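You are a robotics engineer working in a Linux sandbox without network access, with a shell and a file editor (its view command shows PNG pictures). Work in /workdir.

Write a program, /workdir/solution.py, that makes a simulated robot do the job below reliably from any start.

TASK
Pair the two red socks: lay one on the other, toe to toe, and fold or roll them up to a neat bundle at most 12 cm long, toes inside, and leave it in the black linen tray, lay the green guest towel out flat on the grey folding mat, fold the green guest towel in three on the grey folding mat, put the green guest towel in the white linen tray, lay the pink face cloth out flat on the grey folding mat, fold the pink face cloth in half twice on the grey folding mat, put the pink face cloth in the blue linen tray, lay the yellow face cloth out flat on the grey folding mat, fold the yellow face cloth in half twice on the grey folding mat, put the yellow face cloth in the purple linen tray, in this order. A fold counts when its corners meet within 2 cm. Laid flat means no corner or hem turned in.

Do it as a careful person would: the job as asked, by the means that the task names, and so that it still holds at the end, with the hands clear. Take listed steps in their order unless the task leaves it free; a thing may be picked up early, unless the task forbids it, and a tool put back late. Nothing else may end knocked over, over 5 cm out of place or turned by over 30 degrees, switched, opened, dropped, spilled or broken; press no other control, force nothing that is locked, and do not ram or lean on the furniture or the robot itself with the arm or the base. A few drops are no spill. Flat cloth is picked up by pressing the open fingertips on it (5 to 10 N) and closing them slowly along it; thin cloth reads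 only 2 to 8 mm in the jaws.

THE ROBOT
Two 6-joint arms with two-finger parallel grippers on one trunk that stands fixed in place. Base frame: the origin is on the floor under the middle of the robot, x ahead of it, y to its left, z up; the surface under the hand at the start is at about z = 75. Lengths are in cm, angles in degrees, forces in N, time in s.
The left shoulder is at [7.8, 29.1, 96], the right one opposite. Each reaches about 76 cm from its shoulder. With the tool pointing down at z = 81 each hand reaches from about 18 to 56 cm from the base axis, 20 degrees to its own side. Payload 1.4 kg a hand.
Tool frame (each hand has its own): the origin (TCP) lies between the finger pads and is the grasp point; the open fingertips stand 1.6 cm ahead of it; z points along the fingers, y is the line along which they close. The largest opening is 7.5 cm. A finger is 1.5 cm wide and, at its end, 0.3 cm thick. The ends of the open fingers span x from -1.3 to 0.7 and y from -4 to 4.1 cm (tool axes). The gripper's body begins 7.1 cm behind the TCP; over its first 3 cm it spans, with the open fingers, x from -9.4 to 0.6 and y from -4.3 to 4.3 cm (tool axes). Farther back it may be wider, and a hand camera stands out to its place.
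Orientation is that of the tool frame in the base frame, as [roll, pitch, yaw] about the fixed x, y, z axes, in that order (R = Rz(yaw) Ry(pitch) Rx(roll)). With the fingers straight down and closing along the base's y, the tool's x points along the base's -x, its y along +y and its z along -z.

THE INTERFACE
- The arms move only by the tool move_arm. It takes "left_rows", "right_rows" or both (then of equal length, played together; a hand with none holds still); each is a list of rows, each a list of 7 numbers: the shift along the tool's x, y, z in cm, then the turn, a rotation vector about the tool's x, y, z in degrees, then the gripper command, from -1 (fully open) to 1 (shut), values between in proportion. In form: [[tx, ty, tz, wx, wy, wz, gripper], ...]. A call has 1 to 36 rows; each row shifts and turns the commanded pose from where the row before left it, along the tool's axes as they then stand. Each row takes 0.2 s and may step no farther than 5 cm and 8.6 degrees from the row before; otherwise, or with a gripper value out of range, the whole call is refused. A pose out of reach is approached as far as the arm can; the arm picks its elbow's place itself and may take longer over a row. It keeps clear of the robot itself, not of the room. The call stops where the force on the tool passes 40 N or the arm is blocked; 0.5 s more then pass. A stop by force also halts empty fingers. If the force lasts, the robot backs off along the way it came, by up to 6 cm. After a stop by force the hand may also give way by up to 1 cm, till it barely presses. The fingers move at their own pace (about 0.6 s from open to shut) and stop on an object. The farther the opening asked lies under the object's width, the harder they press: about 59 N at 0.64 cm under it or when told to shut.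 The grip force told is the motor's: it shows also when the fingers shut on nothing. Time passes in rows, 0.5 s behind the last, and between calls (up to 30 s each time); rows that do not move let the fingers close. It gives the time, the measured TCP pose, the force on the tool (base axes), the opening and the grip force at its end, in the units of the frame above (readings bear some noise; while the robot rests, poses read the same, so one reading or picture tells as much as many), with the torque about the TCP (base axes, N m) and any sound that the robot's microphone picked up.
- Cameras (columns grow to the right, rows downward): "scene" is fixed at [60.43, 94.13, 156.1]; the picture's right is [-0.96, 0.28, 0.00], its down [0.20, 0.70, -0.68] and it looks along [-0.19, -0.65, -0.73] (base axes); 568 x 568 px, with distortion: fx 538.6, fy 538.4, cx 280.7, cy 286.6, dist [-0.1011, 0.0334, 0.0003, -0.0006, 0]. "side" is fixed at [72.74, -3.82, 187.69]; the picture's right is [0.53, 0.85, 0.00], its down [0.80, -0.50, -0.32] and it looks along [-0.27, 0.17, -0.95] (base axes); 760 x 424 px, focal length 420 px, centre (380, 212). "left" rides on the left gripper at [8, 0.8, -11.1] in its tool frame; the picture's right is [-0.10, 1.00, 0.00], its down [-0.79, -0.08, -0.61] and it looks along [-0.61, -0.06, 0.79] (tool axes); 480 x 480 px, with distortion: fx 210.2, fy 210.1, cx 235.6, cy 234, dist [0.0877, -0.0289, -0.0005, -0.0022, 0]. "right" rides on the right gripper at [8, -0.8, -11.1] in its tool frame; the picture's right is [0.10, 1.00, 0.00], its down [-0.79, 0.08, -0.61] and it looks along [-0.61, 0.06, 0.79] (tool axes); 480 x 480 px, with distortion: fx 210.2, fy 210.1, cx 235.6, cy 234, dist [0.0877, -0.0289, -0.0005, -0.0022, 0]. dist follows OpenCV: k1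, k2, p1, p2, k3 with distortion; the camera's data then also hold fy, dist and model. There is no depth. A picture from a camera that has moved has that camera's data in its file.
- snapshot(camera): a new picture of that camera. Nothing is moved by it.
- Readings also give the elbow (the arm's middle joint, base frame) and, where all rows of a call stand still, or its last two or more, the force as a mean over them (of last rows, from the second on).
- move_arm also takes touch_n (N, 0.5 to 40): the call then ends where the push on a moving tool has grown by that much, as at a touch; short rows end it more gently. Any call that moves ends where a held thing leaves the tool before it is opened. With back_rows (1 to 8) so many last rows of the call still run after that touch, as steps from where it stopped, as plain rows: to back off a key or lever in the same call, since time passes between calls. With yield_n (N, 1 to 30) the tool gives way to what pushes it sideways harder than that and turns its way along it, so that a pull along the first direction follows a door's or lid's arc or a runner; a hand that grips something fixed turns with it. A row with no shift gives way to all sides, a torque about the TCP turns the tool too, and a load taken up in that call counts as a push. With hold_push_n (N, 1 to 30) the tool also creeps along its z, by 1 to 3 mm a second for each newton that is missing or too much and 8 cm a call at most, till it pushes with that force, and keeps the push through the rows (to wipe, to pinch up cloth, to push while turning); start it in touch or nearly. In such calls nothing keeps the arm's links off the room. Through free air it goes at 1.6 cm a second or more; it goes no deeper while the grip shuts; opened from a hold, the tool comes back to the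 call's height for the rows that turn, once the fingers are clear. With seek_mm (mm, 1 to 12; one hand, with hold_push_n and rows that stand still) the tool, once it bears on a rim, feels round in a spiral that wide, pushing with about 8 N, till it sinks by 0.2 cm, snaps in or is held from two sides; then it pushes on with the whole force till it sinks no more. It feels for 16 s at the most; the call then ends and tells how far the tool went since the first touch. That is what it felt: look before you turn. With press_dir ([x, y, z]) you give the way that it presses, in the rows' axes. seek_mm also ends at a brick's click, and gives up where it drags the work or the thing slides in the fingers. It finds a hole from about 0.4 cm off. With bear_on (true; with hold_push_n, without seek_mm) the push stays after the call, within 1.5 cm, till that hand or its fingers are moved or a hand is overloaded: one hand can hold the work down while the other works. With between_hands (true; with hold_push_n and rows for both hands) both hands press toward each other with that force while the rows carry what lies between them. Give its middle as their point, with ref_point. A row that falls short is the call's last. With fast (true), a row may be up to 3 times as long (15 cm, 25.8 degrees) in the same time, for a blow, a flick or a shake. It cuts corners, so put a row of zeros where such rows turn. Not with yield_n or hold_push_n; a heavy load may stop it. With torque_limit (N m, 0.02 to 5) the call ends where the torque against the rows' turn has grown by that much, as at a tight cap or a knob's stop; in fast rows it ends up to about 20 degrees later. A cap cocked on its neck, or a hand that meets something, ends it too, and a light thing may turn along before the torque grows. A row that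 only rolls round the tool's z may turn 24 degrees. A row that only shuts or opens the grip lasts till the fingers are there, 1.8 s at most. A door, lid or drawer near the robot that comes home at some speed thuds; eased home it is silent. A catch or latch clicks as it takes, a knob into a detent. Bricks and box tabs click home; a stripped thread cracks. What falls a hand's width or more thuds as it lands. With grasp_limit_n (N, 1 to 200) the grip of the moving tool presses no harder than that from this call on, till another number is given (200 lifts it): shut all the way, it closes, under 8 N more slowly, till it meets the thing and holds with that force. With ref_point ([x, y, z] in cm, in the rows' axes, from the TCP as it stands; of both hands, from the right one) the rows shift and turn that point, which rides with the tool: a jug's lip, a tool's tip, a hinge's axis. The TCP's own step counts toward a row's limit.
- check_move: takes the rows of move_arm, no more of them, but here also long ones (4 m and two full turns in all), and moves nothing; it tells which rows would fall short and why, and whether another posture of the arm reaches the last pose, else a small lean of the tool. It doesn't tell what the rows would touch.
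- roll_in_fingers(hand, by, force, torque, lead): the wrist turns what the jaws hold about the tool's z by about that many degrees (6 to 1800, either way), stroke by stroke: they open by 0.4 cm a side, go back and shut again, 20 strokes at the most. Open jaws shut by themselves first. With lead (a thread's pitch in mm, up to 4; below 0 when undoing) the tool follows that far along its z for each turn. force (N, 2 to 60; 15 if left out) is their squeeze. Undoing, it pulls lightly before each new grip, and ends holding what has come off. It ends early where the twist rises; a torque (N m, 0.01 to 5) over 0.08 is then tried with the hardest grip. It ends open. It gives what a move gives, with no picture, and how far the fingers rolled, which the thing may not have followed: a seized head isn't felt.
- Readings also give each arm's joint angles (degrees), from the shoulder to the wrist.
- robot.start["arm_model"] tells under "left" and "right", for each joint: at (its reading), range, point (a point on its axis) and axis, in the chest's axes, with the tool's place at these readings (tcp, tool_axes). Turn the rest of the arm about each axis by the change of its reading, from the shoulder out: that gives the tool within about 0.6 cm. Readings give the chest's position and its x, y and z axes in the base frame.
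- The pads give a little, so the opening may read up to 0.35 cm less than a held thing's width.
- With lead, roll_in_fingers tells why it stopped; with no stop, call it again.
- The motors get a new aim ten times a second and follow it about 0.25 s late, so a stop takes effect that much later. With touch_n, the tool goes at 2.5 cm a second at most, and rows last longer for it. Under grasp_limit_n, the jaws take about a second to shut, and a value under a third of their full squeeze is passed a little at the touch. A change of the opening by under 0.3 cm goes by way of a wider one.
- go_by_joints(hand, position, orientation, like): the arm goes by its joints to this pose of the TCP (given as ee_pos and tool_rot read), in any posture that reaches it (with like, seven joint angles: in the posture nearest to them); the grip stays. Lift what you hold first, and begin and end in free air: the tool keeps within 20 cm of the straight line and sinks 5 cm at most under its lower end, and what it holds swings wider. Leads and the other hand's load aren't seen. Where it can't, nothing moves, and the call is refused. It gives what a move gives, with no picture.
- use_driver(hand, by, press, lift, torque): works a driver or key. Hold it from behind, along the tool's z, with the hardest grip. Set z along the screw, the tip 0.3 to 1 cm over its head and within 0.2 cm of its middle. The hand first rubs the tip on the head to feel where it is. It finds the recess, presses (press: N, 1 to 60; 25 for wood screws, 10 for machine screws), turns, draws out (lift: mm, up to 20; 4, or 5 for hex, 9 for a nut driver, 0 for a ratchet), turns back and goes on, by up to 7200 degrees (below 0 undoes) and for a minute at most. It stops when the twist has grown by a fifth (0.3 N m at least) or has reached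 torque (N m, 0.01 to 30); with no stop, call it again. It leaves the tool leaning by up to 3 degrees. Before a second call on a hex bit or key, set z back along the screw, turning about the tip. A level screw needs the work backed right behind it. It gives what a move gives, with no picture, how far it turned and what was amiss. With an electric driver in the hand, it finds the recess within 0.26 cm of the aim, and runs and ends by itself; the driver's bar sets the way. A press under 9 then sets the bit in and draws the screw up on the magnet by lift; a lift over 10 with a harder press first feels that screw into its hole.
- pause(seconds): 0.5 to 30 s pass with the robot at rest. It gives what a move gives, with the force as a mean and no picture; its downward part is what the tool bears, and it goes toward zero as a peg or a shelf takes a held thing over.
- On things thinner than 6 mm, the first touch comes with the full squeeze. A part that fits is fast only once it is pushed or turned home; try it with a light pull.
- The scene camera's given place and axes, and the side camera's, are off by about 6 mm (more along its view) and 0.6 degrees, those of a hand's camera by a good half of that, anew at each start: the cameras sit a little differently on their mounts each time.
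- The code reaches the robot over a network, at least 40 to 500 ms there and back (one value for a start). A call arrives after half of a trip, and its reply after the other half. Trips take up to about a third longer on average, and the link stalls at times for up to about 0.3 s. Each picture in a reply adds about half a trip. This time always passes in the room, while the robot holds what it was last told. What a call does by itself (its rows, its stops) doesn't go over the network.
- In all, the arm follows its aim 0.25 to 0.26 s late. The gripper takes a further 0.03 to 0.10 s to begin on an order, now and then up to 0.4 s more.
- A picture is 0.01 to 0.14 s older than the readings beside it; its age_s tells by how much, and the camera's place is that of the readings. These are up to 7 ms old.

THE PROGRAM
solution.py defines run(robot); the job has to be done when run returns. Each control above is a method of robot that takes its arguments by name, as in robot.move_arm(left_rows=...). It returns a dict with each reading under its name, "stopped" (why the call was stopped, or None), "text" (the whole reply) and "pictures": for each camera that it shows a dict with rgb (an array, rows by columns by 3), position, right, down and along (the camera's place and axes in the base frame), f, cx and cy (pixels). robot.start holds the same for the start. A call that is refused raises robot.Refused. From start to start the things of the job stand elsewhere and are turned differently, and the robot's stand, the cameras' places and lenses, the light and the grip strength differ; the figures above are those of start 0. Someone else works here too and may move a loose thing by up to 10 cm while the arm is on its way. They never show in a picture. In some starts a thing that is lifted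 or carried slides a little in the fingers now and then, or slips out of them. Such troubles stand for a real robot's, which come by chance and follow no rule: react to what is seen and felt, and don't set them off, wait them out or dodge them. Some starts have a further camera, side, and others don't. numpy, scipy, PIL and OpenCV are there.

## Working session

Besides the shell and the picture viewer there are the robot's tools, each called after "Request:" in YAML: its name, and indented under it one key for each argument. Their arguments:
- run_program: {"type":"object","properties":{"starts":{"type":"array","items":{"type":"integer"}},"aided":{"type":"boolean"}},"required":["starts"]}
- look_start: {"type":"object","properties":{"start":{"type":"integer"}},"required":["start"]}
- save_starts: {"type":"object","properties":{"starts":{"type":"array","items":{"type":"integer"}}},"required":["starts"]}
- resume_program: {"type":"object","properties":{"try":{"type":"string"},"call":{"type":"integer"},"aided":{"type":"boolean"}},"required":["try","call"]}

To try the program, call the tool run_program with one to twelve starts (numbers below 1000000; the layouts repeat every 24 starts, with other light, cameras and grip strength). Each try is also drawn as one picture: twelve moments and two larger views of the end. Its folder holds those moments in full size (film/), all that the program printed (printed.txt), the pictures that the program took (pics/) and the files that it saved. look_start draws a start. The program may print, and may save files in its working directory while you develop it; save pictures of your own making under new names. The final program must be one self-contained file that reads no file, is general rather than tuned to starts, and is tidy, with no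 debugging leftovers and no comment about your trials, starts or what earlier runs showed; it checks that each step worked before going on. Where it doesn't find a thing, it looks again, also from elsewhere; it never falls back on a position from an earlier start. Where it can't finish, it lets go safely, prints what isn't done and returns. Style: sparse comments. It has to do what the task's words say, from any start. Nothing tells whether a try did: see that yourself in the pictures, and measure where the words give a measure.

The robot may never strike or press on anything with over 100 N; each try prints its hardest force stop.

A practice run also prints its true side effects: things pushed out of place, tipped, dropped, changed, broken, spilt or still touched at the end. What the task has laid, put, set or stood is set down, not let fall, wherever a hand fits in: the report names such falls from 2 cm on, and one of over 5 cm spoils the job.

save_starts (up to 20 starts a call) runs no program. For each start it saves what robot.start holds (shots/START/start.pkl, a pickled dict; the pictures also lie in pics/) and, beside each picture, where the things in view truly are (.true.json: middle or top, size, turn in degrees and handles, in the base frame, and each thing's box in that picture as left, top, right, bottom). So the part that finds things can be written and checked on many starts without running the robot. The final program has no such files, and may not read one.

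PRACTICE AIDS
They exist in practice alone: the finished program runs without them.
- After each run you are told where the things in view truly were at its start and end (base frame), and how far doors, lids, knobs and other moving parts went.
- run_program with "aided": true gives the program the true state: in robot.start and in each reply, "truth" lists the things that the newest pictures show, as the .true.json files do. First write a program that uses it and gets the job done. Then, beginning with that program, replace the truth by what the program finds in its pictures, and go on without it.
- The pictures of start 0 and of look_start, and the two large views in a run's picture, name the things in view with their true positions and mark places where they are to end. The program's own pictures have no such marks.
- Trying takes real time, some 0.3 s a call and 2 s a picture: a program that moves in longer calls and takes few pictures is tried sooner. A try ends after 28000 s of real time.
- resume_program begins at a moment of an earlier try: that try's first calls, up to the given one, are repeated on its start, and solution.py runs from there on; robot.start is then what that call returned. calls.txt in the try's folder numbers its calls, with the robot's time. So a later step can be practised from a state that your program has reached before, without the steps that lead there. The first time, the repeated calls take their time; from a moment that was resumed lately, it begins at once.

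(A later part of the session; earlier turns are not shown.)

```bash
cd /workdir/runs; for s in 1 6 10 13 14 18; do echo == $s; cut -c1-260 005_start$s/say.txt; done
```

```text
== 1
[#5 4/11] touch left (7.6960517220165485, 0) [42.52, 17.8, 75.14] [0.0, 0.9, 2.1]
[#7 7/22] touch right (-37.353951854681526, 0) [37.58, -6.72, 75.86] [0.0, -0.4, 1.6]
[#8 13/82] shut left [42.55, 17.56, 75.03] [1.3, -0.8, 7.8] 0.32 16.6
[#9 13/85] shut right [37.84, -6.25, 75.75] [0.7, -1.0, 7.3] 0.27 13.6
[#12 15/112] gaps 0.33 0.27
[#18 21/149] paired [[19.25, -14.63, 75.8], [31.85, -3.43, 75.9], [27.65, 13.57, 75.8], [22.15, 11.77, 76.0]] [[19.85, -13.23, 76.8], [29.35, -3.03, 76.6], [27.75, 12.47, 76.2], [22.85, 12.07, 76.6]]
[#22 26/161] touch right (-34.237462776857555, 0) [21.23, -13.71, 75.82] [0.9, -0.7, 1.1]
[#23 27/173] shut right [21.61, -13.33, 75.68] [0.8, -1.2, 9.4] 0.26 52.1
[#25 30/220] gap 0.25
[#30 33/247] half [[25.13, 5.52, 76.9], [31.63, -3.58, 75.7], [27.63, 13.32, 75.8], [22.13, 11.62, 75.9]] [[24.33, 8.32, 78.0], [29.13, -2.48, 77.0], [27.23, 11.82, 76.2], [22.43, 11.02, 76.8]]
[#35 40/264] touch left (11.53670148318831, 0) [24.86, 9.95, 75.74] [0.7, 1.6, 1.9]
[#36 42/288] shut left [25.18, 9.55, 75.67] [0.0, 0.6, 6.6] 0.52 51.9
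[#38 44/311] gap 0.52
[#43 48/340] bundle [[26.7, -1.16, 77.5], [31.1, -2.86, 75.7], [28.4, 1.54, 78.9], [27.4, 1.74, 80.3]] [[27.0, -4.36, 78.3], [28.8, -3.06, 75.9], [30.0, -2.36, 80.0], [25.9, -4.16, 80.1]] 81.3 80.2
== 6
[#4 4/9] down left (11.809882957028279, 0) 0.4 [43.16, 17.51, 75.71] [1.0, 2.4, 16.5]
[#4 4/9] down right (-33.14325272260476, 0) 0.4 [39.78, -7.77, 75.54] [-0.5, -2.2, 10.4]
[#5 5/15] shut left [43.52, 16.33, 75.7] [0.1, -1.7, 15.5] 0.29 52.7
[#6 5/18] shut right [40.35, -6.95, 75.54] [-0.1, 0.3, 9.8] 0.22 53.3
[#9 8/38] gaps 0.29 0.22
[#15 14/70] paired [[20.33, -6.27, 75.8], [33.83, 3.83, 75.8], [31.13, 21.03, 75.8], [25.53, 19.83, 76.0]] [[20.63, -5.27, 76.7], [31.53, 4.73, 76.4], [30.83, 20.23, 76.2], [26.13, 20.23, 77.0]]
[#16 17/73]    ! right hand out of reach, approached as far as the arm can: row 9 (row 9: the arm would meet the robot's body; short by 2.7 cm and 13.0 degrees)
[#18 18/76]    ! right hand out of reach, approached as far as the arm can: row 1 (row 1: the arm would meet the robot's body; short by 0.6 cm and 1.0 degrees)
[#18 18/76] down right (-219.52263127117112, 0) 0.4 [23.62, -4.92, 80.64] [0.2, 0.4, 1.5]
[#19 20/77] shut right [23.64, -4.91, 80.6] [-0.1, -0.5, -0.2] 0.0 40.9
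[#21 23/84] gap 0.0
[#26 29/101] half [[20.49, -6.46, 75.8], [33.99, 3.74, 75.8], [31.29, 20.94, 75.8], [25.69, 19.74, 76.0]] [[20.69, -5.36, 76.7], [31.69, 4.54, 76.3], [31.09, 19.94, 76.3], [26.19, 19.84, 77.1]]
[#30 35/112] down left (5.789942985933237, 0) 0.4 [28.51, 17.96, 75.7] [2.5, 4.4, 24.2]
[#31 37/127] shut left [28.69, 15.86, 75.71] [2.1, -3.8, 19.6] 0.63 31.6
[#33 40/151] gap 0.56
[#38 44/179] bundle [[20.89, -5.42, 75.7], [33.99, 5.38, 75.6], [33.29, 1.58, 77.0], [28.39, 1.08, 77.7]] [[20.99, -4.22, 76.6], [31.89, 6.08, 75.8], [33.99, 0.18, 76.4], [29.59, -1.12, 76.8]] 78.2 77.6
== 10
[#4 3/9] down left (11.809882957028279, 0) 0.7 [43.71, 14.34, 75.58] [2.1, 3.9, 19.0]
[#4 3/9] down right (-33.508560911886605, 0) 0.7 [40.79, -9.93, 75.46] [-0.2, -3.0, 12.5]
[#5 9/70] shut left [44.37, 12.29, 75.58] [2.0, -3.9, 15.8] 0.34 56.1
[#6 9/74] shut right [41.53, -8.58, 75.46] [2.8, 0.8, 11.5] 0.35 8.1
[#9 11/137] gaps 0.34 0.35
[#15 17/208] paired [[21.69, -7.92, 75.8], [34.99, 2.48, 75.9], [31.99, 19.68, 75.8], [26.39, 18.38, 76.0]] [[21.99, -6.42, 76.1], [33.09, 3.78, 76.0], [31.79, 18.18, 76.4], [27.69, 18.28, 76.5]]
[#16 20/210]    ! right hand out of reach, approached as far as the arm can: row 9 (row 9: the arm would meet the robot's body; short by 1.3 cm and 6.0 degrees)
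[#18 21/213]    ! right hand out of reach, approached as far as the arm can: row 1 (row 1: the arm would meet the robot's body; short by 1.3 cm and 2.0 degrees)
[#18 21/213] down right (-218.14488101989946, 0) 0.7 [25.04, -6.44, 79.99] [0.3, -0.6, 1.0]
[#19 22/214] shut right [25.05, -6.46, 79.92] [0.4, 0.0, -0.7] 0.01 38.0
[#21 26/219]    ! right hand out of reach, approached as far as the arm can: row 12 (row 12: joint 6 at its end (1 is at the shoulder); short by 1.0 cm and 2.0 degrees)
[#21 26/219] gap 0.01
[#26 31/230] half [[21.62, -8.03, 75.8], [34.92, 2.37, 75.9], [31.92, 19.57, 75.8], [26.32, 18.27, 76.0]] [[21.92, -6.53, 76.1], [33.02, 3.67, 76.0], [31.72, 18.07, 76.4], [27.62, 18.17, 76.5]]
[#30 37/240] down left (7.627526015600665, 0) 0.7 [29.21, 15.8, 75.46] [2.1, 6.1, 28.1]
[#31 42/292] shut left [29.57, 13.66, 75.49] [1.7, -2.9, 24.6] 0.79 24.0
[#33 45/311] gap 0.68
[#38 49/329] bundle [[22.04, -6.63, 75.8], [34.84, 4.47, 75.6], [33.74, 7.07, 78.6], [28.94, 6.57, 78.6]] [[22.24, -5.13, 76.1], [33.04, 5.87, 75.8], [34.24, 2.67, 76.9], [30.34, 2.17, 78.3]] 79.2 78.6
== 13
[#5 6/12] touch left (9.406341982054514, 0) [42.06, 11.38, 75.61] [1.2, -0.4, 0.9]
[#7 9/25] touch right (-35.512224315411146, 0) [38.05, -12.46, 75.6] [-0.4, -2.0, 2.1]
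[#8 16/190] shut left [42.11, 10.9, 75.46] [2.1, -1.1, 6.4] 0.36 17.2
[#9 16/203] shut right [38.67, -11.72, 75.53] [1.0, 0.3, 8.6] 0.31 15.3
[#12 20/290] gaps 0.34 0.32
[#18 27/383] paired [[19.45, -7.16, 75.7], [32.25, 3.84, 75.9], [28.45, 20.94, 75.8], [22.95, 19.34, 76.0]] [[19.55, -5.66, 76.0], [29.55, 4.84, 76.7], [27.95, 19.44, 76.4], [24.35, 19.34, 76.4]]
[#19 31/386]    ! right hand out of reach, approached as far as the arm can: row 10 (row 10: the arm would meet the robot's body; short by 3.3 cm and 14.0 degrees)
[#21 33/389]    ! right hand out of reach, approached as far as the arm can: row 1 (row 1: the arm would meet the robot's body; short by 1.6 cm and 5.0 degrees)
[#22 34/391]    ! right hand out of reach, approached as far as the arm can: row 1 (row 1: the arm would meet the robot's body; short by 0.4 cm and 1.0 degrees)
[#22 34/391] touch right (-215.38543072909903, 0) [23.61, -4.71, 81.35] [2.1, 1.2, 3.5]
[#23 36/394] shut right [23.52, -4.88, 80.89] [-0.2, -0.5, -0.4] 0.0 36.6
[#25 39/399]    ! right hand out of reach, approached as far as the arm can: row 11 (row 11: the arm would meet the robot's body; short by 1.1 cm and 6.0 degrees)
[#25 39/399] gap 0.0
[#30 45/411] half [[19.56, -7.14, 75.7], [32.36, 3.86, 75.9], [28.56, 20.96, 75.8], [23.06, 19.36, 76.0]] [[19.66, -5.64, 76.0], [29.66, 4.86, 76.7], [28.06, 19.46, 76.4], [24.46, 19.36, 76.4]]
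[#35 54/424] touch left (9.711931199345088, 0) [26.04, 16.97, 75.69] [1.6, 0.7, 1.9]
[#36 61/461] shut left [26.36, 16.48, 75.56] [0.7, -1.4, 6.9] 0.66 8.3
[#38 64/479] gap 0.63
[#43 69/501] bundle [[19.94, -5.92, 75.7], [32.34, 5.48, 75.9], [29.04, 9.18, 78.5], [27.84, 8.98, 78.2]] [[19.74, -4.32, 76.1], [30.24, 6.98, 75.8], [30.24, 8.68, 78.9], [26.24, 8.58, 79.8]] 79.7 80.7
== 14
[#4 4/9] down left (8.901716032891983, 0) 0.2 [43.21, 9.71, 75.19] [-0.1, -0.2, 2.7]
[#4 4/9] down right (-35.946561337826196, 0) 0.2 [39.07, -12.6, 75.6] [2.3, -0.6, 10.6]
[#5 9/44] shut left [43.15, 9.62, 75.23] [-0.3, 0.3, 2.2] 0.26 7.4
[#6 9/47] shut right [39.04, -12.46, 75.61] [1.4, 0.3, 9.7] 0.26 14.3
[#9 12/62] gaps 0.26 0.26
[#15 23/111] paired [[19.31, -9.91, 75.7], [32.61, 0.49, 75.8], [29.71, 17.79, 75.7], [24.11, 16.39, 76.0]] [[20.41, -9.31, 76.1], [30.71, 1.29, 76.8], [30.41, 16.79, 76.5], [26.21, 16.89, 76.2]]
[#16 26/114]    ! right hand out of reach, approached as far as the arm can: row 9 (row 9: the arm would meet the robot's body; short by 2.7 cm and 13.0 degrees)
[#18 27/117]    ! right hand out of reach, approached as far as the arm can: row 1 (row 1: the arm would meet the robot's body; short by 0.3 cm and 1.0 degrees)
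[#18 27/117] down right (-218.009525656941, 0) 0.2 [23.28, -7.59, 80.28] [0.4, 0.3, 0.8]
[#19 28/119] shut right [23.23, -7.57, 80.27] [-0.2, 0.7, 0.5] 0.0 44.5
[#21 32/124]    ! right hand out of reach, approached as far as the arm can: row 11 (row 11: the arm would meet the robot's body; short by 0.4 cm and 3.0 degrees)
[#21 32/124] gap 0.0
[#26 37/134] half [[19.09, -9.94, 75.7], [32.39, 0.46, 75.8], [29.49, 17.76, 75.7], [23.89, 16.36, 76.0]] [[20.19, -9.34, 76.1], [30.49, 1.26, 76.8], [30.19, 16.76, 76.5], [25.99, 16.86, 76.2]]
[#30 43/145] down left (7.767129581597928, 0) 0.2 [26.93, 13.57, 75.4] [-0.6, 0.3, 8.4]
[#31 48/203] shut left [26.75, 13.46, 75.41] [-0.1, -0.2, 7.4] 0.65 22.5
[#33 51/232] gap 0.65
[#38 56/254] bundle [[19.62, -8.89, 75.8], [32.52, 2.11, 75.5], [32.62, 2.01, 78.2], [27.82, 1.01, 79.3]] [[20.22, -7.39, 76.1], [31.32, 3.91, 75.8], [34.22, -0.49, 77.1], [30.22, 0.71, 78.2]] 79.5 78.6
== 18
[#5 4/11] touch left (12.54730214992722, 0) [44.01, 15.13, 75.84] [-0.1, 0.5, 1.8]
[#7 6/23] touch right (-32.1682209574699, 0) [41.38, -7.81, 75.83] [1.0, 0.4, 1.6]
[#8 8/55] shut left [43.97, 15.21, 75.66] [0.2, 0.5, 7.7] 0.21 51.1
[#9 8/57] shut right [41.26, -7.65, 75.73] [0.5, 0.4, 7.4] 0.19 51.0
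[#12 11/74] gaps 0.21 0.19
[#18 16/111] paired [[18.48, -7.51, 75.7], [32.98, 1.19, 75.8], [31.68, 18.49, 75.6], [26.08, 17.79, 76.0]] [[19.58, -6.61, 76.1], [32.08, 1.99, 77.0], [32.58, 17.69, 76.4], [30.08, 17.89, 76.0]]
[#19 19/114]    ! right hand out of reach, approached as far as the arm can: row 9 (row 9: the arm would meet the robot's body; short by 3.4 cm and 15.0 degrees)
[#21 20/117]    ! right hand out of reach, approached as far as the arm can: row 1 (row 1: the arm would meet the robot's body; short by 0.5 cm and 2.0 degrees)
[#22 21/118]    ! right hand out of reach, approached as far as the arm can: row 1 (row 1: the arm would meet the robot's body; short by 0.4 cm and 1.0 degrees)
[#22 21/118] touch right (-225.78482460299188, 0) [22.86, -5.19, 80.32] [0.4, 0.8, 0.1]
[#23 22/120] shut right [22.89, -5.21, 79.94] [0.2, 1.2, 0.4] 0.0 39.2
[#25 25/127] gap 0.0
[#30 30/145] half [[18.44, -7.49, 75.7], [32.94, 1.11, 75.8], [31.34, 18.41, 75.7], [25.74, 17.41, 76.0]] [[19.54, -6.59, 76.1], [32.24, 1.91, 76.8], [32.04, 17.41, 76.5], [29.44, 17.31, 75.9]]
[#35 36/166] touch left (2.7712182499133746, 0) [28.69, 14.5, 75.9] [1.7, 0.6, 2.9]
[#36 42/223] shut left [28.73, 14.18, 75.77] [-0.5, 0.0, 8.3] 0.69 10.8
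[#38 45/242] gap 0.65
[#43 49/261] bundle [[18.82, -7.07, 75.8], [32.92, 2.23, 75.7], [31.22, 6.63, 78.1], [27.92, 6.93, 78.8]] [[19.72, -5.47, 76.1], [32.42, 3.53, 76.2], [32.62, 6.33, 78.5], [30.02, 5.53, 78.1]] 79.2 80.0
```

```bash
cd /workdir; ls; ls src tools runs; wc -l src/*; cat build.sh
```

```text
build.sh
pics
runs
shots
solution.py
src
start0
tools
view
runs:
003_start0
004_start0
004_start13
004_start17
004_start19
004_start2
004_start7
005_start1
005_start10
005_start13
005_start14
005_start18
005_start23
005_start25
005_start30
005_start34
005_start37
005_start38
005_start6

src:
a_base.py
b_rig.py
b_view.py
c_world.py
d_rig.py
dev.py
x_calib.py
x_e1.py
x_prim.py

tools:
fake.py
lg.py
sheet.py
  117 src/a_base.py
   91 src/b_rig.py
  115 src/b_view.py
  139 src/c_world.py
  105 src/d_rig.py
   30 src/dev.py
   22 src/x_calib.py
   70 src/x_e1.py
   83 src/x_prim.py
  772 total
#!/bin/bash
cd /workdir/src; out=/workdir/solution.py; : > $out
for f in "$@"; do cat $f.py >> $out; printf '\n\n' >> $out; done
python3 -c "import ast;ast.parse(open('$out').read())"
```

```bash
cd /workdir; cat src/a_base.py src/b_view.py
```

```text
import math

import cv2
import numpy as np
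from scipy import ndimage, optimize
from scipy.spatial.transform import Rotation

HANDS = ("left", "right")
SIDE = {"left": 1.0, "right": -1.0}
UP = np.array([0.0, 0.0, 1.0])
OPEN, SHUT = -1.0, 1.0


class Failed(Exception):
    pass


# ---------------------------------------------------------------- geometry

def vec(*a):
    return np.array(a, float)


def norm(v):
    return float(np.linalg.norm(v))


def unit(v):
    return np.asarray(v, float) / (norm(v) + 1e-12)


def at(xy, z):
    return vec(xy[0], xy[1], z)


def perp(v):
    return vec(-v[1], v[0])


def heading(v):
    return math.degrees(math.atan2(v[1], v[0]))


def toward(deg):
    return vec(math.cos(math.radians(deg)), math.sin(math.radians(deg)))


def wrap(deg, period=360.0):
    return (deg + period / 2) % period - period / 2


def rot(rotvec_deg):
    return cv2.Rodrigues(np.radians(np.asarray(rotvec_deg, float)))[0]


def rotvec(R):
    return np.degrees(Rotation.from_matrix(R).as_rotvec())


def tool_frame(yaw, lean=0.0, bank=0.0):
    """Fingers down, camera looking along `yaw`; `lean` swings the fingers that way, `bank` to its left."""
    return rot([0, 0, yaw]) @ rot([0, -lean, 0]) @ rot([bank, 0, 0]) @ np.diag([-1.0, 1.0, -1.0])


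# ---------------------------------------------------------------- arm

SHOULDER_Z, UPPER, FORE, WRIST, FINGER, CRANK = 96.0, 26.4, (24.5, 6.0), 7.4, 16.63, 4.4
LIMITS = np.array([[-148, 173], [-88, 118], [16, 175], [-88, 88], [2, 178], [-118, 118]], float)


def arm_base(hand):
    return vec(6.0, 30.0 * SIDE[hand])


def forward(hand, q):
    """TCP, tool axes and the points shoulder, elbow, wrist and wrist centre."""
    s = SIDE[hand]
    R = rot([0, 0, -s * q[0]])
    shoulder = at(arm_base(hand), SHOULDER_Z) + R @ vec(2, 0, 0)
    R = R @ rot([0, q[1], 0])
    elbow = shoulder + R @ vec(0, 0, UPPER)
    R = R @ rot([0, q[2] - 90, 0])
    wrist = elbow + R @ vec(FORE[0], 0, FORE[1])
    R = R @ rot([0, q[3], 0])
    centre = wrist + R @ vec(WRIST, 0, 0)
    R = R @ rot([0, 0, s * (q[4] - 90)]) @ rot([-s * q[5], 0, 0]) @ rot([0, 90, 0])
    return centre + R @ vec(CRANK, 0, FINGER), R, (shoulder, elbow, wrist, centre)


def inverse(hand, p, R):
    """Joint angles with the elbow up, or None beyond the arm's length."""
    s = SIDE[hand]
    z, y = R[:, 2], R[:, 1]
    c = p - FINGER * z - CRANK * R[:, 0]
    dx, dy = c[0] - 6.0, c[1] - 30.0 * s
    az = math.atan2(dy, dx)
    ca, sa = math.cos(az), math.sin(az)
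    out, across = z[0] * ca + z[1] * sa, -z[0] * sa + z[1] * ca
    pitch, swing = math.atan2(-z[2], out), math.asin(max(-1.0, min(1.0, across)))
    cp, sp = math.cos(pitch), math.sin(pitch)
    r, h = math.hypot(dx, dy) - 2.0 - WRIST * cp, c[2] - SHOULDER_Z + WRIST * sp
    d, fore = math.hypot(r, h), math.hypot(*FORE)
    if not 6.0 < d < UPPER + fore:
        return None
    q2 = math.atan2(r, h) - math.acos((UPPER ** 2 + d * d - fore ** 2) / (2 * UPPER * d))
    bend = math.pi - math.acos((UPPER ** 2 + fore ** 2 - d * d) / (2 * UPPER * fore))
    q3 = bend + math.atan2(FORE[1], FORE[0])
    y_out, y_across = y[0] * ca + y[1] * sa, -y[0] * sa + y[1] * ca
    roll = math.atan2(y_out * sp + y[2] * cp,
                      y_across * math.cos(swing) - (y_out * cp - y[2] * sp) * math.sin(swing))
    return np.degrees([-s * az, q2, q3, pitch - q2 - q3 + math.pi / 2, math.pi / 2 + s * swing, -s * roll])


def slack(hand, p, R):
    """Degrees left to the nearest joint limit."""
    q = inverse(hand, p, R)
    return -90.0 if q is None else float(min((q - LIMITS[:, 0]).min(), (LIMITS[:, 1] - q).min()))
# ---------------------------------------------------------------- pictures

TABLE_Z, MAT_Z, RIM_Z = 75.0, 75.3, 78.0
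MAT_SIZE = (34.0, 43.0)

# log(R/G), log(B/G) against the grey of the mat
TINTS = {"grey": (0.0, 0.0), "wood": (0.17, -0.30), "red": (0.85, -0.10), "green": (-0.36, -0.30),
         "pink": (0.43, 0.05), "yellow": (0.17, -0.76), "blue": (-0.28, 0.27), "purple": (0.21, 0.43)}
TINT_NAMES = list(TINTS)
TINT_TABLE = np.array(list(TINTS.values()), np.float32)

# outlines of the two open fingers about their tips, in the left camera's picture
FINGER_OUTLINES = (((-23.6, 33.6), (-7.6, 10.8), (0, 0), (3.6, 4.8), (5, 17), (4.8, 40)),
                   ((-0.8, 37.6), (-2.8, 7.6), (0, 0), (7.2, 7.6), (17, 23.6), (33, 36)))
FINGERTIPS = np.array([[0.75, -3.92, 1.6], [0.75, 3.92, 1.6]])


def sample(img, uv, outside=0.0):
    uv = np.asarray(uv, np.float32)
    flat = uv if uv.ndim == 3 else uv.reshape(1, -1, 2)
    out = cv2.remap(img, flat, None, cv2.INTER_LINEAR, borderValue=(outside,) * 4)
    return out.reshape(uv.shape[:-1] + img.shape[2:])


def nearest_tint(ch):
    d = ((ch[..., None, :2] - TINT_TABLE) ** 2).sum(-1)
    return d.argmin(-1), np.sqrt(d.min(-1))


class View:
    """A picture with its camera; R's columns are the picture's right, down and along."""

    def __init__(self, name, pic):
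        self.name, self.rgb = name, np.ascontiguousarray(pic["rgb"])
        self.pos = np.array(pic["position"], float)
        u, _, vt = np.linalg.svd(np.array([pic["right"], pic["down"], pic["along"]], float).T)
        self.R = u @ vt
        self.K = np.array([[pic["f"], 0, pic["cx"]], [0, pic.get("fy", pic["f"]), pic["cy"]], [0, 0, 1]], float)
        self.dist = np.array(pic.get("dist", np.zeros(5)), float)
        a = np.log(cv2.GaussianBlur(self.rgb.astype(np.float32), (0, 0), 0.7) + 4)
        self.ch = np.dstack([a[..., 0] - a[..., 1], a[..., 2] - a[..., 1], a[..., 1]])
        self.free = np.ones(self.rgb.shape[:2], np.float32)

    def project(self, pts):
        c = (np.asarray(pts, float) - self.pos) @ self.R
        depth = np.maximum(c[..., 2], 1e-3)
        x, y = c[..., 0] / depth, c[..., 1] / depth
        r2 = x * x + y * y
        k1, k2, p1, p2, k3 = self.dist
        f = 1 + r2 * (k1 + r2 * (k2 + r2 * k3))
        u = self.K[0, 0] * (x * f + 2 * p1 * x * y + p2 * (r2 + 2 * x * x)) + self.K[0, 2]
        v = self.K[1, 1] * (y * f + p1 * (r2 + 2 * y * y) + 2 * p2 * x * y) + self.K[1, 2]
        return np.where((r2 < 2.6)[..., None], np.stack([u, v], -1), -1e4)

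    def ideal(self, uv):
        n = cv2.undistortPoints(np.asarray(uv, float).reshape(-1, 1, 2), self.K, self.dist).reshape(-1, 2)
        return np.c_[n, np.ones(len(n))]

    def on_plane(self, uv, z):
        d = self.ideal(uv) @ self.R.T
        return self.pos + d * ((z - self.pos[2]) / np.minimum(d[:, 2], -1e-3))[:, None]

    def balance(self, cast, places):
        """Takes the colour cast out, judged by the mat and the wood around it; returns the cast."""
        uv = self.project(places)
        s = sample(self.ch, uv)[sample(self.free, uv) > 0.99]
        s = s[s[:, 2] > 3.5]
        for reach in (0.2, 0.12, 0.08):
            kind, off = nearest_tint(s[:, :2] - cast)
            good = (kind < 2) & (off < reach)
            if good.sum() > 30:
                cast = np.median(s[good, :2] - TINT_TABLE[kind[good]], 0)
        self.ch[..., :2] -= cast
        return cast

    def fingertips(self, guesses):
        """Where the open fingers' tips stand in a hand's picture."""
        img, found = np.log(cv2.GaussianBlur(self.rgb.astype(np.float32), (0, 0), 0.7) + 8), []
        outlines = np.array(FINGER_OUTLINES, float)
        if self.name == "right":
            outlines = outlines[::-1, ::-1] * [-1, 1]
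        shifts = np.mgrid[-14:14.1:0.5, -12:12.1:0.5].reshape(2, -1).T
        for guess, outline in zip(guesses, outlines):
            score = np.zeros(len(shifts))
            for a, b in zip(outline, outline[1:]):
                out = -perp(unit(b - a)) * 1.8
                pts = guess + shifts[:, None] + np.linspace(a, b, 6)[1:-1]
                step = np.linalg.norm(sample(img, pts + out) - sample(img, pts - out), axis=-1)
                score += np.minimum(step, 0.9).sum(1)
            found.append(guess + shifts[score.argmax()])
        return np.array(found)

    def mat_edges(self, corners, reach):
        """Rows (side, ideal ray) where grey turns to wood within `reach` pixels of the mat's outline."""
        found, steps = [], np.arange(-reach - 6, reach + 7.0)
        for k in range(4):
            a, b = corners[k], corners[(k + 1) % 4]
            pts, along = np.linspace(a, b, 34)[2:-2], unit(b - a)
            uv = self.project(pts)
            t = self.project(pts + 0.1 * along) - uv
            n = np.c_[-t[:, 1], t[:, 0]] / (np.linalg.norm(t, axis=1)[:, None] + 1e-9)
            n *= np.sign(((self.project(pts - 0.1 * at(perp(along), 0)) - uv) * n).sum(1))[:, None]
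            grid = uv[:, None] + steps[None, :, None] * n[:, None]
            s, free = sample(self.ch, grid), sample(self.free, grid) > 0.99
            w, off = (s[..., 0] * 0.17 - s[..., 1] * 0.3) / 0.119, np.abs(s[..., 0] * 0.3 + s[..., 1] * 0.17) / 0.345
            grey = free & (np.abs(w) < 0.4) & (off < 0.08) & (s[..., 2] > 3.5)
            wood = free & (w > 0.55) & (w < 1.6) & (off < 0.1) & (s[..., 2] > 3.3)
            hit = (w[:, 6:-6] < 0.5) & (w[:, 7:-5] >= 0.5) & wood[:, 8:-4] & wood[:, 9:-3]
            for j in range(5):
                hit &= grey[:, j:j - 12]
            for i in np.flatnonzero(hit.any(1)):
                j = 6 + min(np.flatnonzero(hit[i]), key=lambda j: abs(steps[j + 6]))
                found.append([k, *(uv[i] + n[i] * (steps[j] + (0.5 - w[i, j]) / (w[i, j + 1] - w[i, j])))])
        found = np.array(found).reshape(-1, 3)
        return np.c_[found[:, 0], self.ideal(found[:, 1:])] if len(found) else np.zeros((0, 4))
```

```bash
cd /workdir; cat src/c_world.py src/d_rig.py
```

```text
# ---------------------------------------------------------------- calibration

def rectangle(centre, yaw, size):
    u, v = toward(yaw) * size[0] / 2, toward(yaw + 90) * size[1] / 2
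    return np.array([u + v, v - u, -u - v, u - v]) + centre


def raised(pts, z):
    pts = np.asarray(pts, float)
    return np.concatenate([pts[..., :2], np.full(pts.shape[:-1] + (1,), z)], -1)


def capsules(hand, q, gap=7.5):
    """The arm as (end, end, radius)."""
    p, R, (shoulder, elbow, wrist, centre) = forward(hand, q)
    tool = [((-4.4, 0, -16.6), (-4.4, 0, -10), 4.0), ((-7, -3, -8.6), (-7, 3, -8.6), 2.8),
            ((-1.8, -3, -8.6), (-1.8, 3, -8.6), 2.8), ((0, 0, -12), (8, 0, -11.5), 2.2)]
    for y in (-gap / 2, gap / 2):
        tool += [((-2, 1.25 * y, -7), (-1, 1.1 * y, -3), 2.2), ((-1, 1.1 * y, -3), (0, y, 1), 1.0)]
    return ([(shoulder, elbow, 5.0), (elbow, wrist, 5.0), (wrist, centre, 6.0)]
            + [(p + R @ vec(*a), p + R @ vec(*b), r) for a, b, r in tool])


class World:
    """Running estimate of the mat's place and of how joints and cameras differ from their readings."""

    SLOT = {"left": 3, "right": 18, "scene": 33, "side": 39}

    def __init__(self):
        arm = [1, 1, 1, 3, 2.5, 2.5] + [0.8, 1.2, 0.8] + [0.3] * 3 + [0.35] * 3
        fixed = [0.6] * 3 + [0.5] * 3
        self.x = np.zeros(45)
        self.info = np.diag(1 / np.array([4, 4, 4] + arm * 2 + fixed * 2, float) ** 2)
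        self.cast, self.fixed = {}, set()

    def mat(self, x=None, shrink=0.0):
        x = self.x if x is None else x
        return rectangle(x[:2], x[2], np.array(MAT_SIZE) - 2 * shrink)

    def bias(self, hand, q, x=None):
        x = (self.x if x is None else x)[self.SLOT[hand]:]
        a, b, c = np.radians([q[1], q[1] + q[2] - 104, q[1] + q[2] + q[3] - 90])
        load = vec(0.8 * math.sin(a) + 0.5 * math.cos(b) - 0.6, math.cos(b) + 0.3 * math.cos(c) - 0.9, math.cos(c))
        d = x[:6].copy()
        d[1:4] += x[6:9] * load
        return d

    def true_pose(self, hand, read, x=None):
        q = inverse(hand, *read)
        return read if q is None else forward(hand, q + self.bias(hand, q, x))[:2]

    def read_joints(self, hand, p, R):
        q = inverse(hand, p, R)
        return None if q is None else q - self.bias(hand, q - self.bias(hand, q))

    def camera(self, name, given, read, x):
        """True place and axes of a camera; x may end in six numbers for this picture's own error."""
        i = self.SLOT[name]
        if name not in HANDS:
            return given[0] + x[i:i + 3], rot(x[i + 3:i + 6]) @ given[1]
        p, R = self.true_pose(name, read, x)
        if len(x) > 45:
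            p, R = p + x[45:48], rot(x[48:51]) @ R
        return (p + R @ (read[1].T @ (given[0] - read[0]) + x[i + 9:i + 12]),
                R @ rot(x[i + 12:i + 15]) @ read[1].T @ given[1])

    def place(self, view, read=None, tips=False, own=True):
        """Puts the picture's camera where it truly is, and learns from it."""
        name, given = view.name, (view.pos, view.R)
        view.pos, view.R = self.camera(name, given, read, self.x)
        spread = (np.mgrid[-16:32:1.5, -30:30:1.5].reshape(2, -1).T @ rot([0, 0, self.x[2]])[:2, :2].T) + self.x[:2]
        first = name not in self.cast
        self.cast[name] = view.balance(self.cast.get(name, np.zeros(2, np.float32)), raised(spread, MAT_Z))
        if name in self.fixed:
            return view
        seen = None
        if tips:
            guess = (FINGERTIPS @ read[1].T + read[0] - given[0]) @ given[1] @ view.R.T + view.pos
            seen = view.ideal(view.fingertips(view.project(guess)))[:, :2]
        own_info = np.diag(1 / np.array([0.25] * 3 + [0.45] * 3) ** 2)
        prior, x0 = np.block([[self.info, np.zeros((45, 6))], [np.zeros((6, 45)), own_info]]), np.r_[self.x, np.zeros(6)]
        i = self.SLOT[name]
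        used = [0, 1, 2] + (list(range(i, i + 15)) + list(range(45, 51)) if name in HANDS else list(range(i, i + 6)))
        f, x = view.K[0, 0], x0.copy()

        def misfit(x, edges):
            pos, R = self.camera(name, given, read, x)
            c = raised(self.mat(x), MAT_Z) - pos
            n = (np.cross(c, np.roll(c, -1, 0)) @ R)[edges[:, 0].astype(int)]
            r = f * (n * edges[:, 1:]).sum(1) / np.linalg.norm(n[:, :2], axis=1) / 1.5
            if seen is None:
                return r
            mount = x[i + 9:i + 15]
            c = (FINGERTIPS - read[1].T @ (given[0] - read[0]) - mount[:3]) @ rot(mount[3:]) @ read[1].T @ given[1]
            return np.r_[r, f * (c[:, :2] / c[:, 2:] - seen).ravel() / 1.2]

        H = prior
        for reach, scales in ((38 if first else 14, (20, 6, 2)), (5, (1, 1))):
            edges = view.mat_edges(raised(self.mat(x), MAT_Z), reach)
            if len(edges) < 8:
                break
            for scale in scales:
                r = misfit(x, edges)
                J = np.zeros((len(r), 51))
                for k in used:
                    J[:, k] = (misfit(x + 1e-3 * np.eye(51)[k], edges) - r) / 1e-3
                w = 1 / (1 + (r / scale) ** 2)
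                H = prior + J.T @ (J * w[:, None])
                x = x - np.linalg.solve(H, J.T @ (w * r) + prior @ (x - x0))
            view.pos, view.R = self.camera(name, given, read, x)
        view.edges = np.bincount(edges[:, 0].astype(int), minlength=4)
        self.x = x[:45]
        self.info = H[:45, :45] - H[:45, 45:] @ np.linalg.solve(H[45:, 45:], H[45:, :45])
        view.pos, view.R = self.camera(name, given, read, x if own else self.x)
        if name not in HANDS and (view.edges > 6).sum() >= 3:
            self.fixed.add(name)
        return view

    def find_mat(self, view):
        """First guess at the mat: the rectangle of grey and red that has wood around it."""
        xs, ys = np.arange(5, 85, 0.5), np.arange(-80, 80, 0.5)
        uv = view.project(raised(np.stack(np.meshgrid(xs, ys, indexing="ij"), -1), MAT_Z))
        ch, free = sample(view.ch, uv), sample(view.free, uv) > 0.99
        kind, _ = nearest_tint(ch)
        lit = free & (ch[..., 2] > 3.5)
        inside = (lit & (kind == 0)) + 3.0 * (free & (kind == 2)) - 2.0 * (lit & (kind == 1)) - (free & ~lit)
        best = (-1e9, None)
        for yaw in range(-20, 21, 4):
            masks = [np.zeros((131, 131), np.float32) for _ in range(2)]
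            for m, grow in zip(masks, (0, 5)):
                box = rectangle(vec(65, 65), yaw, 2 * np.array(MAT_SIZE) + 2 * grow)
                cv2.fillConvexPoly(m, np.round(box[:, ::-1]).astype(np.int32), 1.0)
            score = (cv2.filter2D(inside.astype(np.float32), -1, masks[0], borderType=cv2.BORDER_CONSTANT)
                     + 3 * cv2.filter2D((lit & (kind == 1)).astype(np.float32), -1, masks[1] - masks[0],
                                        borderType=cv2.BORDER_CONSTANT))
            a, b = np.unravel_index(score.argmax(), score.shape)
            best = max(best, (float(score[a, b]), (xs[a], ys[b], yaw)))
        self.x[:3] = best[1]
        return best[0] > 2500
# ---------------------------------------------------------------- motion

def between(a, b, t):
    return a[0] + t * (b[0] - a[0]), a[1] @ rot(t * rotvec(a[1].T @ b[1]))


class Rig:
    """Moves the hands and takes pictures, all in true poses."""

    def __init__(self, robot):
        self.robot, self.now, self.world = robot, robot.start, World()
        self.command = {h: self.reading(h) for h in HANDS}
        self.grip = {h: 1 - 2 * min(self.gap(h), 7.5) / 7.5 for h in HANDS}

    def reading(self, hand):
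        R = Rotation.from_euler("xyz", self.now[hand + "_tool_rot"], degrees=True).as_matrix()
        return np.array(self.now[hand + "_ee_pos"], float), R

    def pose(self, hand):
        return self.world.true_pose(hand, self.reading(hand))

    def aim(self, hand):
        return self.world.true_pose(hand, self.command[hand])

    def gap(self, hand):
        return self.now[hand + "_finger_gap"]

    def joints(self, hand):
        q = np.delete(np.array(self.now[hand + "_joint angles"], float), 2)
        return q + self.world.bias(hand, q)

    def slack(self, hand, p, R):
        """Degrees left to the nearest joint limit."""
        q = self.world.read_joints(hand, p, R)
        return -90.0 if q is None else float(min((q - LIMITS[:, 0]).min(), (LIMITS[:, 1] - q).min()))

    def mask_arms(self, view):
        for h in HANDS:
            if h == view.name:
                p, R = self.reading(h)
                view.free[310:, 60:440] = 0
                for s in (-1, 1):
                    y = self.gap(h) / 2
                    finger = [(1.3, y - 0.5, 1.9), (1.3, y + 0.9, 1.9), (1.0, y + 2.9, -5.5), (1.0, y - 0.5, -7),
                              (-5, y - 0.6, -7), (-1.5, y - 0.6, 1.6)]
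                    uv = view.project(p + (np.array(finger) * [1, s, 1]) @ R.T)
                    cv2.fillConvexPoly(view.free, cv2.convexHull(uv[uv[:, 0] > -1e3].astype(np.int32)), 0.0)
                continue
            for a, b, r in capsules(h, self.joints(h), self.gap(h)):
                pts = np.linspace(a, b, 2 + int(norm(b - a) / r * 2))
                for uv, depth in zip(view.project(pts), (pts - view.pos) @ view.R[:, 2]):
                    if depth > r and uv[0] > -1e3:
                        cv2.circle(view.free, (int(uv[0]), int(uv[1])), int(view.K[0, 0] * r / depth) + 2, 0.0, -1)
        return view

    def view_of(self, name, pic, **options):
        view = self.mask_arms(View(name, pic))
        return self.world.place(view, self.reading(name) if name in HANDS else None, **options)

    def look(self, name, **options):
        return self.view_of(name, self.robot.snapshot(camera=name)["pictures"][name], **options)

    def play(self, tracks, **options):
        """tracks: hand -> list of (position, axes, grip), one a row. Returns why it ended early, or None."""
        count = max(len(t) for t in tracks.values())
        for first in range(0, count, 36):
            rows = {}
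            for h, track in tracks.items():
                p, R = self.command[h]
                rows[h + "_rows"] = []
                for i in range(first, min(first + 36, count)):
                    *pose, g = track[min(i, len(track) - 1)]
                    q = self.world.read_joints(h, *pose)
                    p2, R2 = pose if q is None else forward(h, q)[:2]
                    shift, turn = R.T @ (p2 - p), rotvec(R.T @ R2)
                    k = 2.9 if options.get("fast") else 1.0
                    shift *= min(1.0, 4.95 * k / (norm(shift) + 1e-9)) * (norm(shift) > 0.02)
                    turn *= min(1.0, 8.5 * k / (norm(turn) + 1e-9)) * (norm(turn) > 0.05)
                    rows[h + "_rows"].append([float(v) for v in (*shift, *turn, g)])
                    p, R = p + R @ shift, R @ rot(turn)
                self.command[h], self.grip[h] = (p, R), g
            self.now = self.robot.move_arm(**rows, **options)
            why = self.now["stopped"] or next((s for s in self.now["text"].split("\n") if "out of reach" in s), None)
            if why:
                for h in tracks:
                    self.command[h] = self.reading(h)
                return why
        return None

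    def lines(self, poses, step=4.5, grip=None):
        """Straight tracks through each hand's list of poses; the hands pass theirs together."""
        tracks, last = {h: [] for h in poses}, {h: self.aim(h) for h in poses}
        for k in range(len(next(iter(poses.values())))):
            n = max(max(norm(poses[h][k][0] - last[h][0]) / step, norm(rotvec(last[h][1].T @ poses[h][k][1])) / 8.0)
                    for h in poses)
            n = max(1, math.ceil(n - 1e-6))
            for h in poses:
                g = self.grip[h] if grip is None else grip
                tracks[h] += [(*between(last[h], poses[h][k], (i + 1) / n), g) for i in range(n)]
                last[h] = poses[h][k]
        return tracks

    def go(self, poses, step=4.5, grip=None, **options):
        poses = {h: p if isinstance(p, list) else [p] for h, p in poses.items()}
        return self.play(self.lines(poses, step, grip), **options)
```

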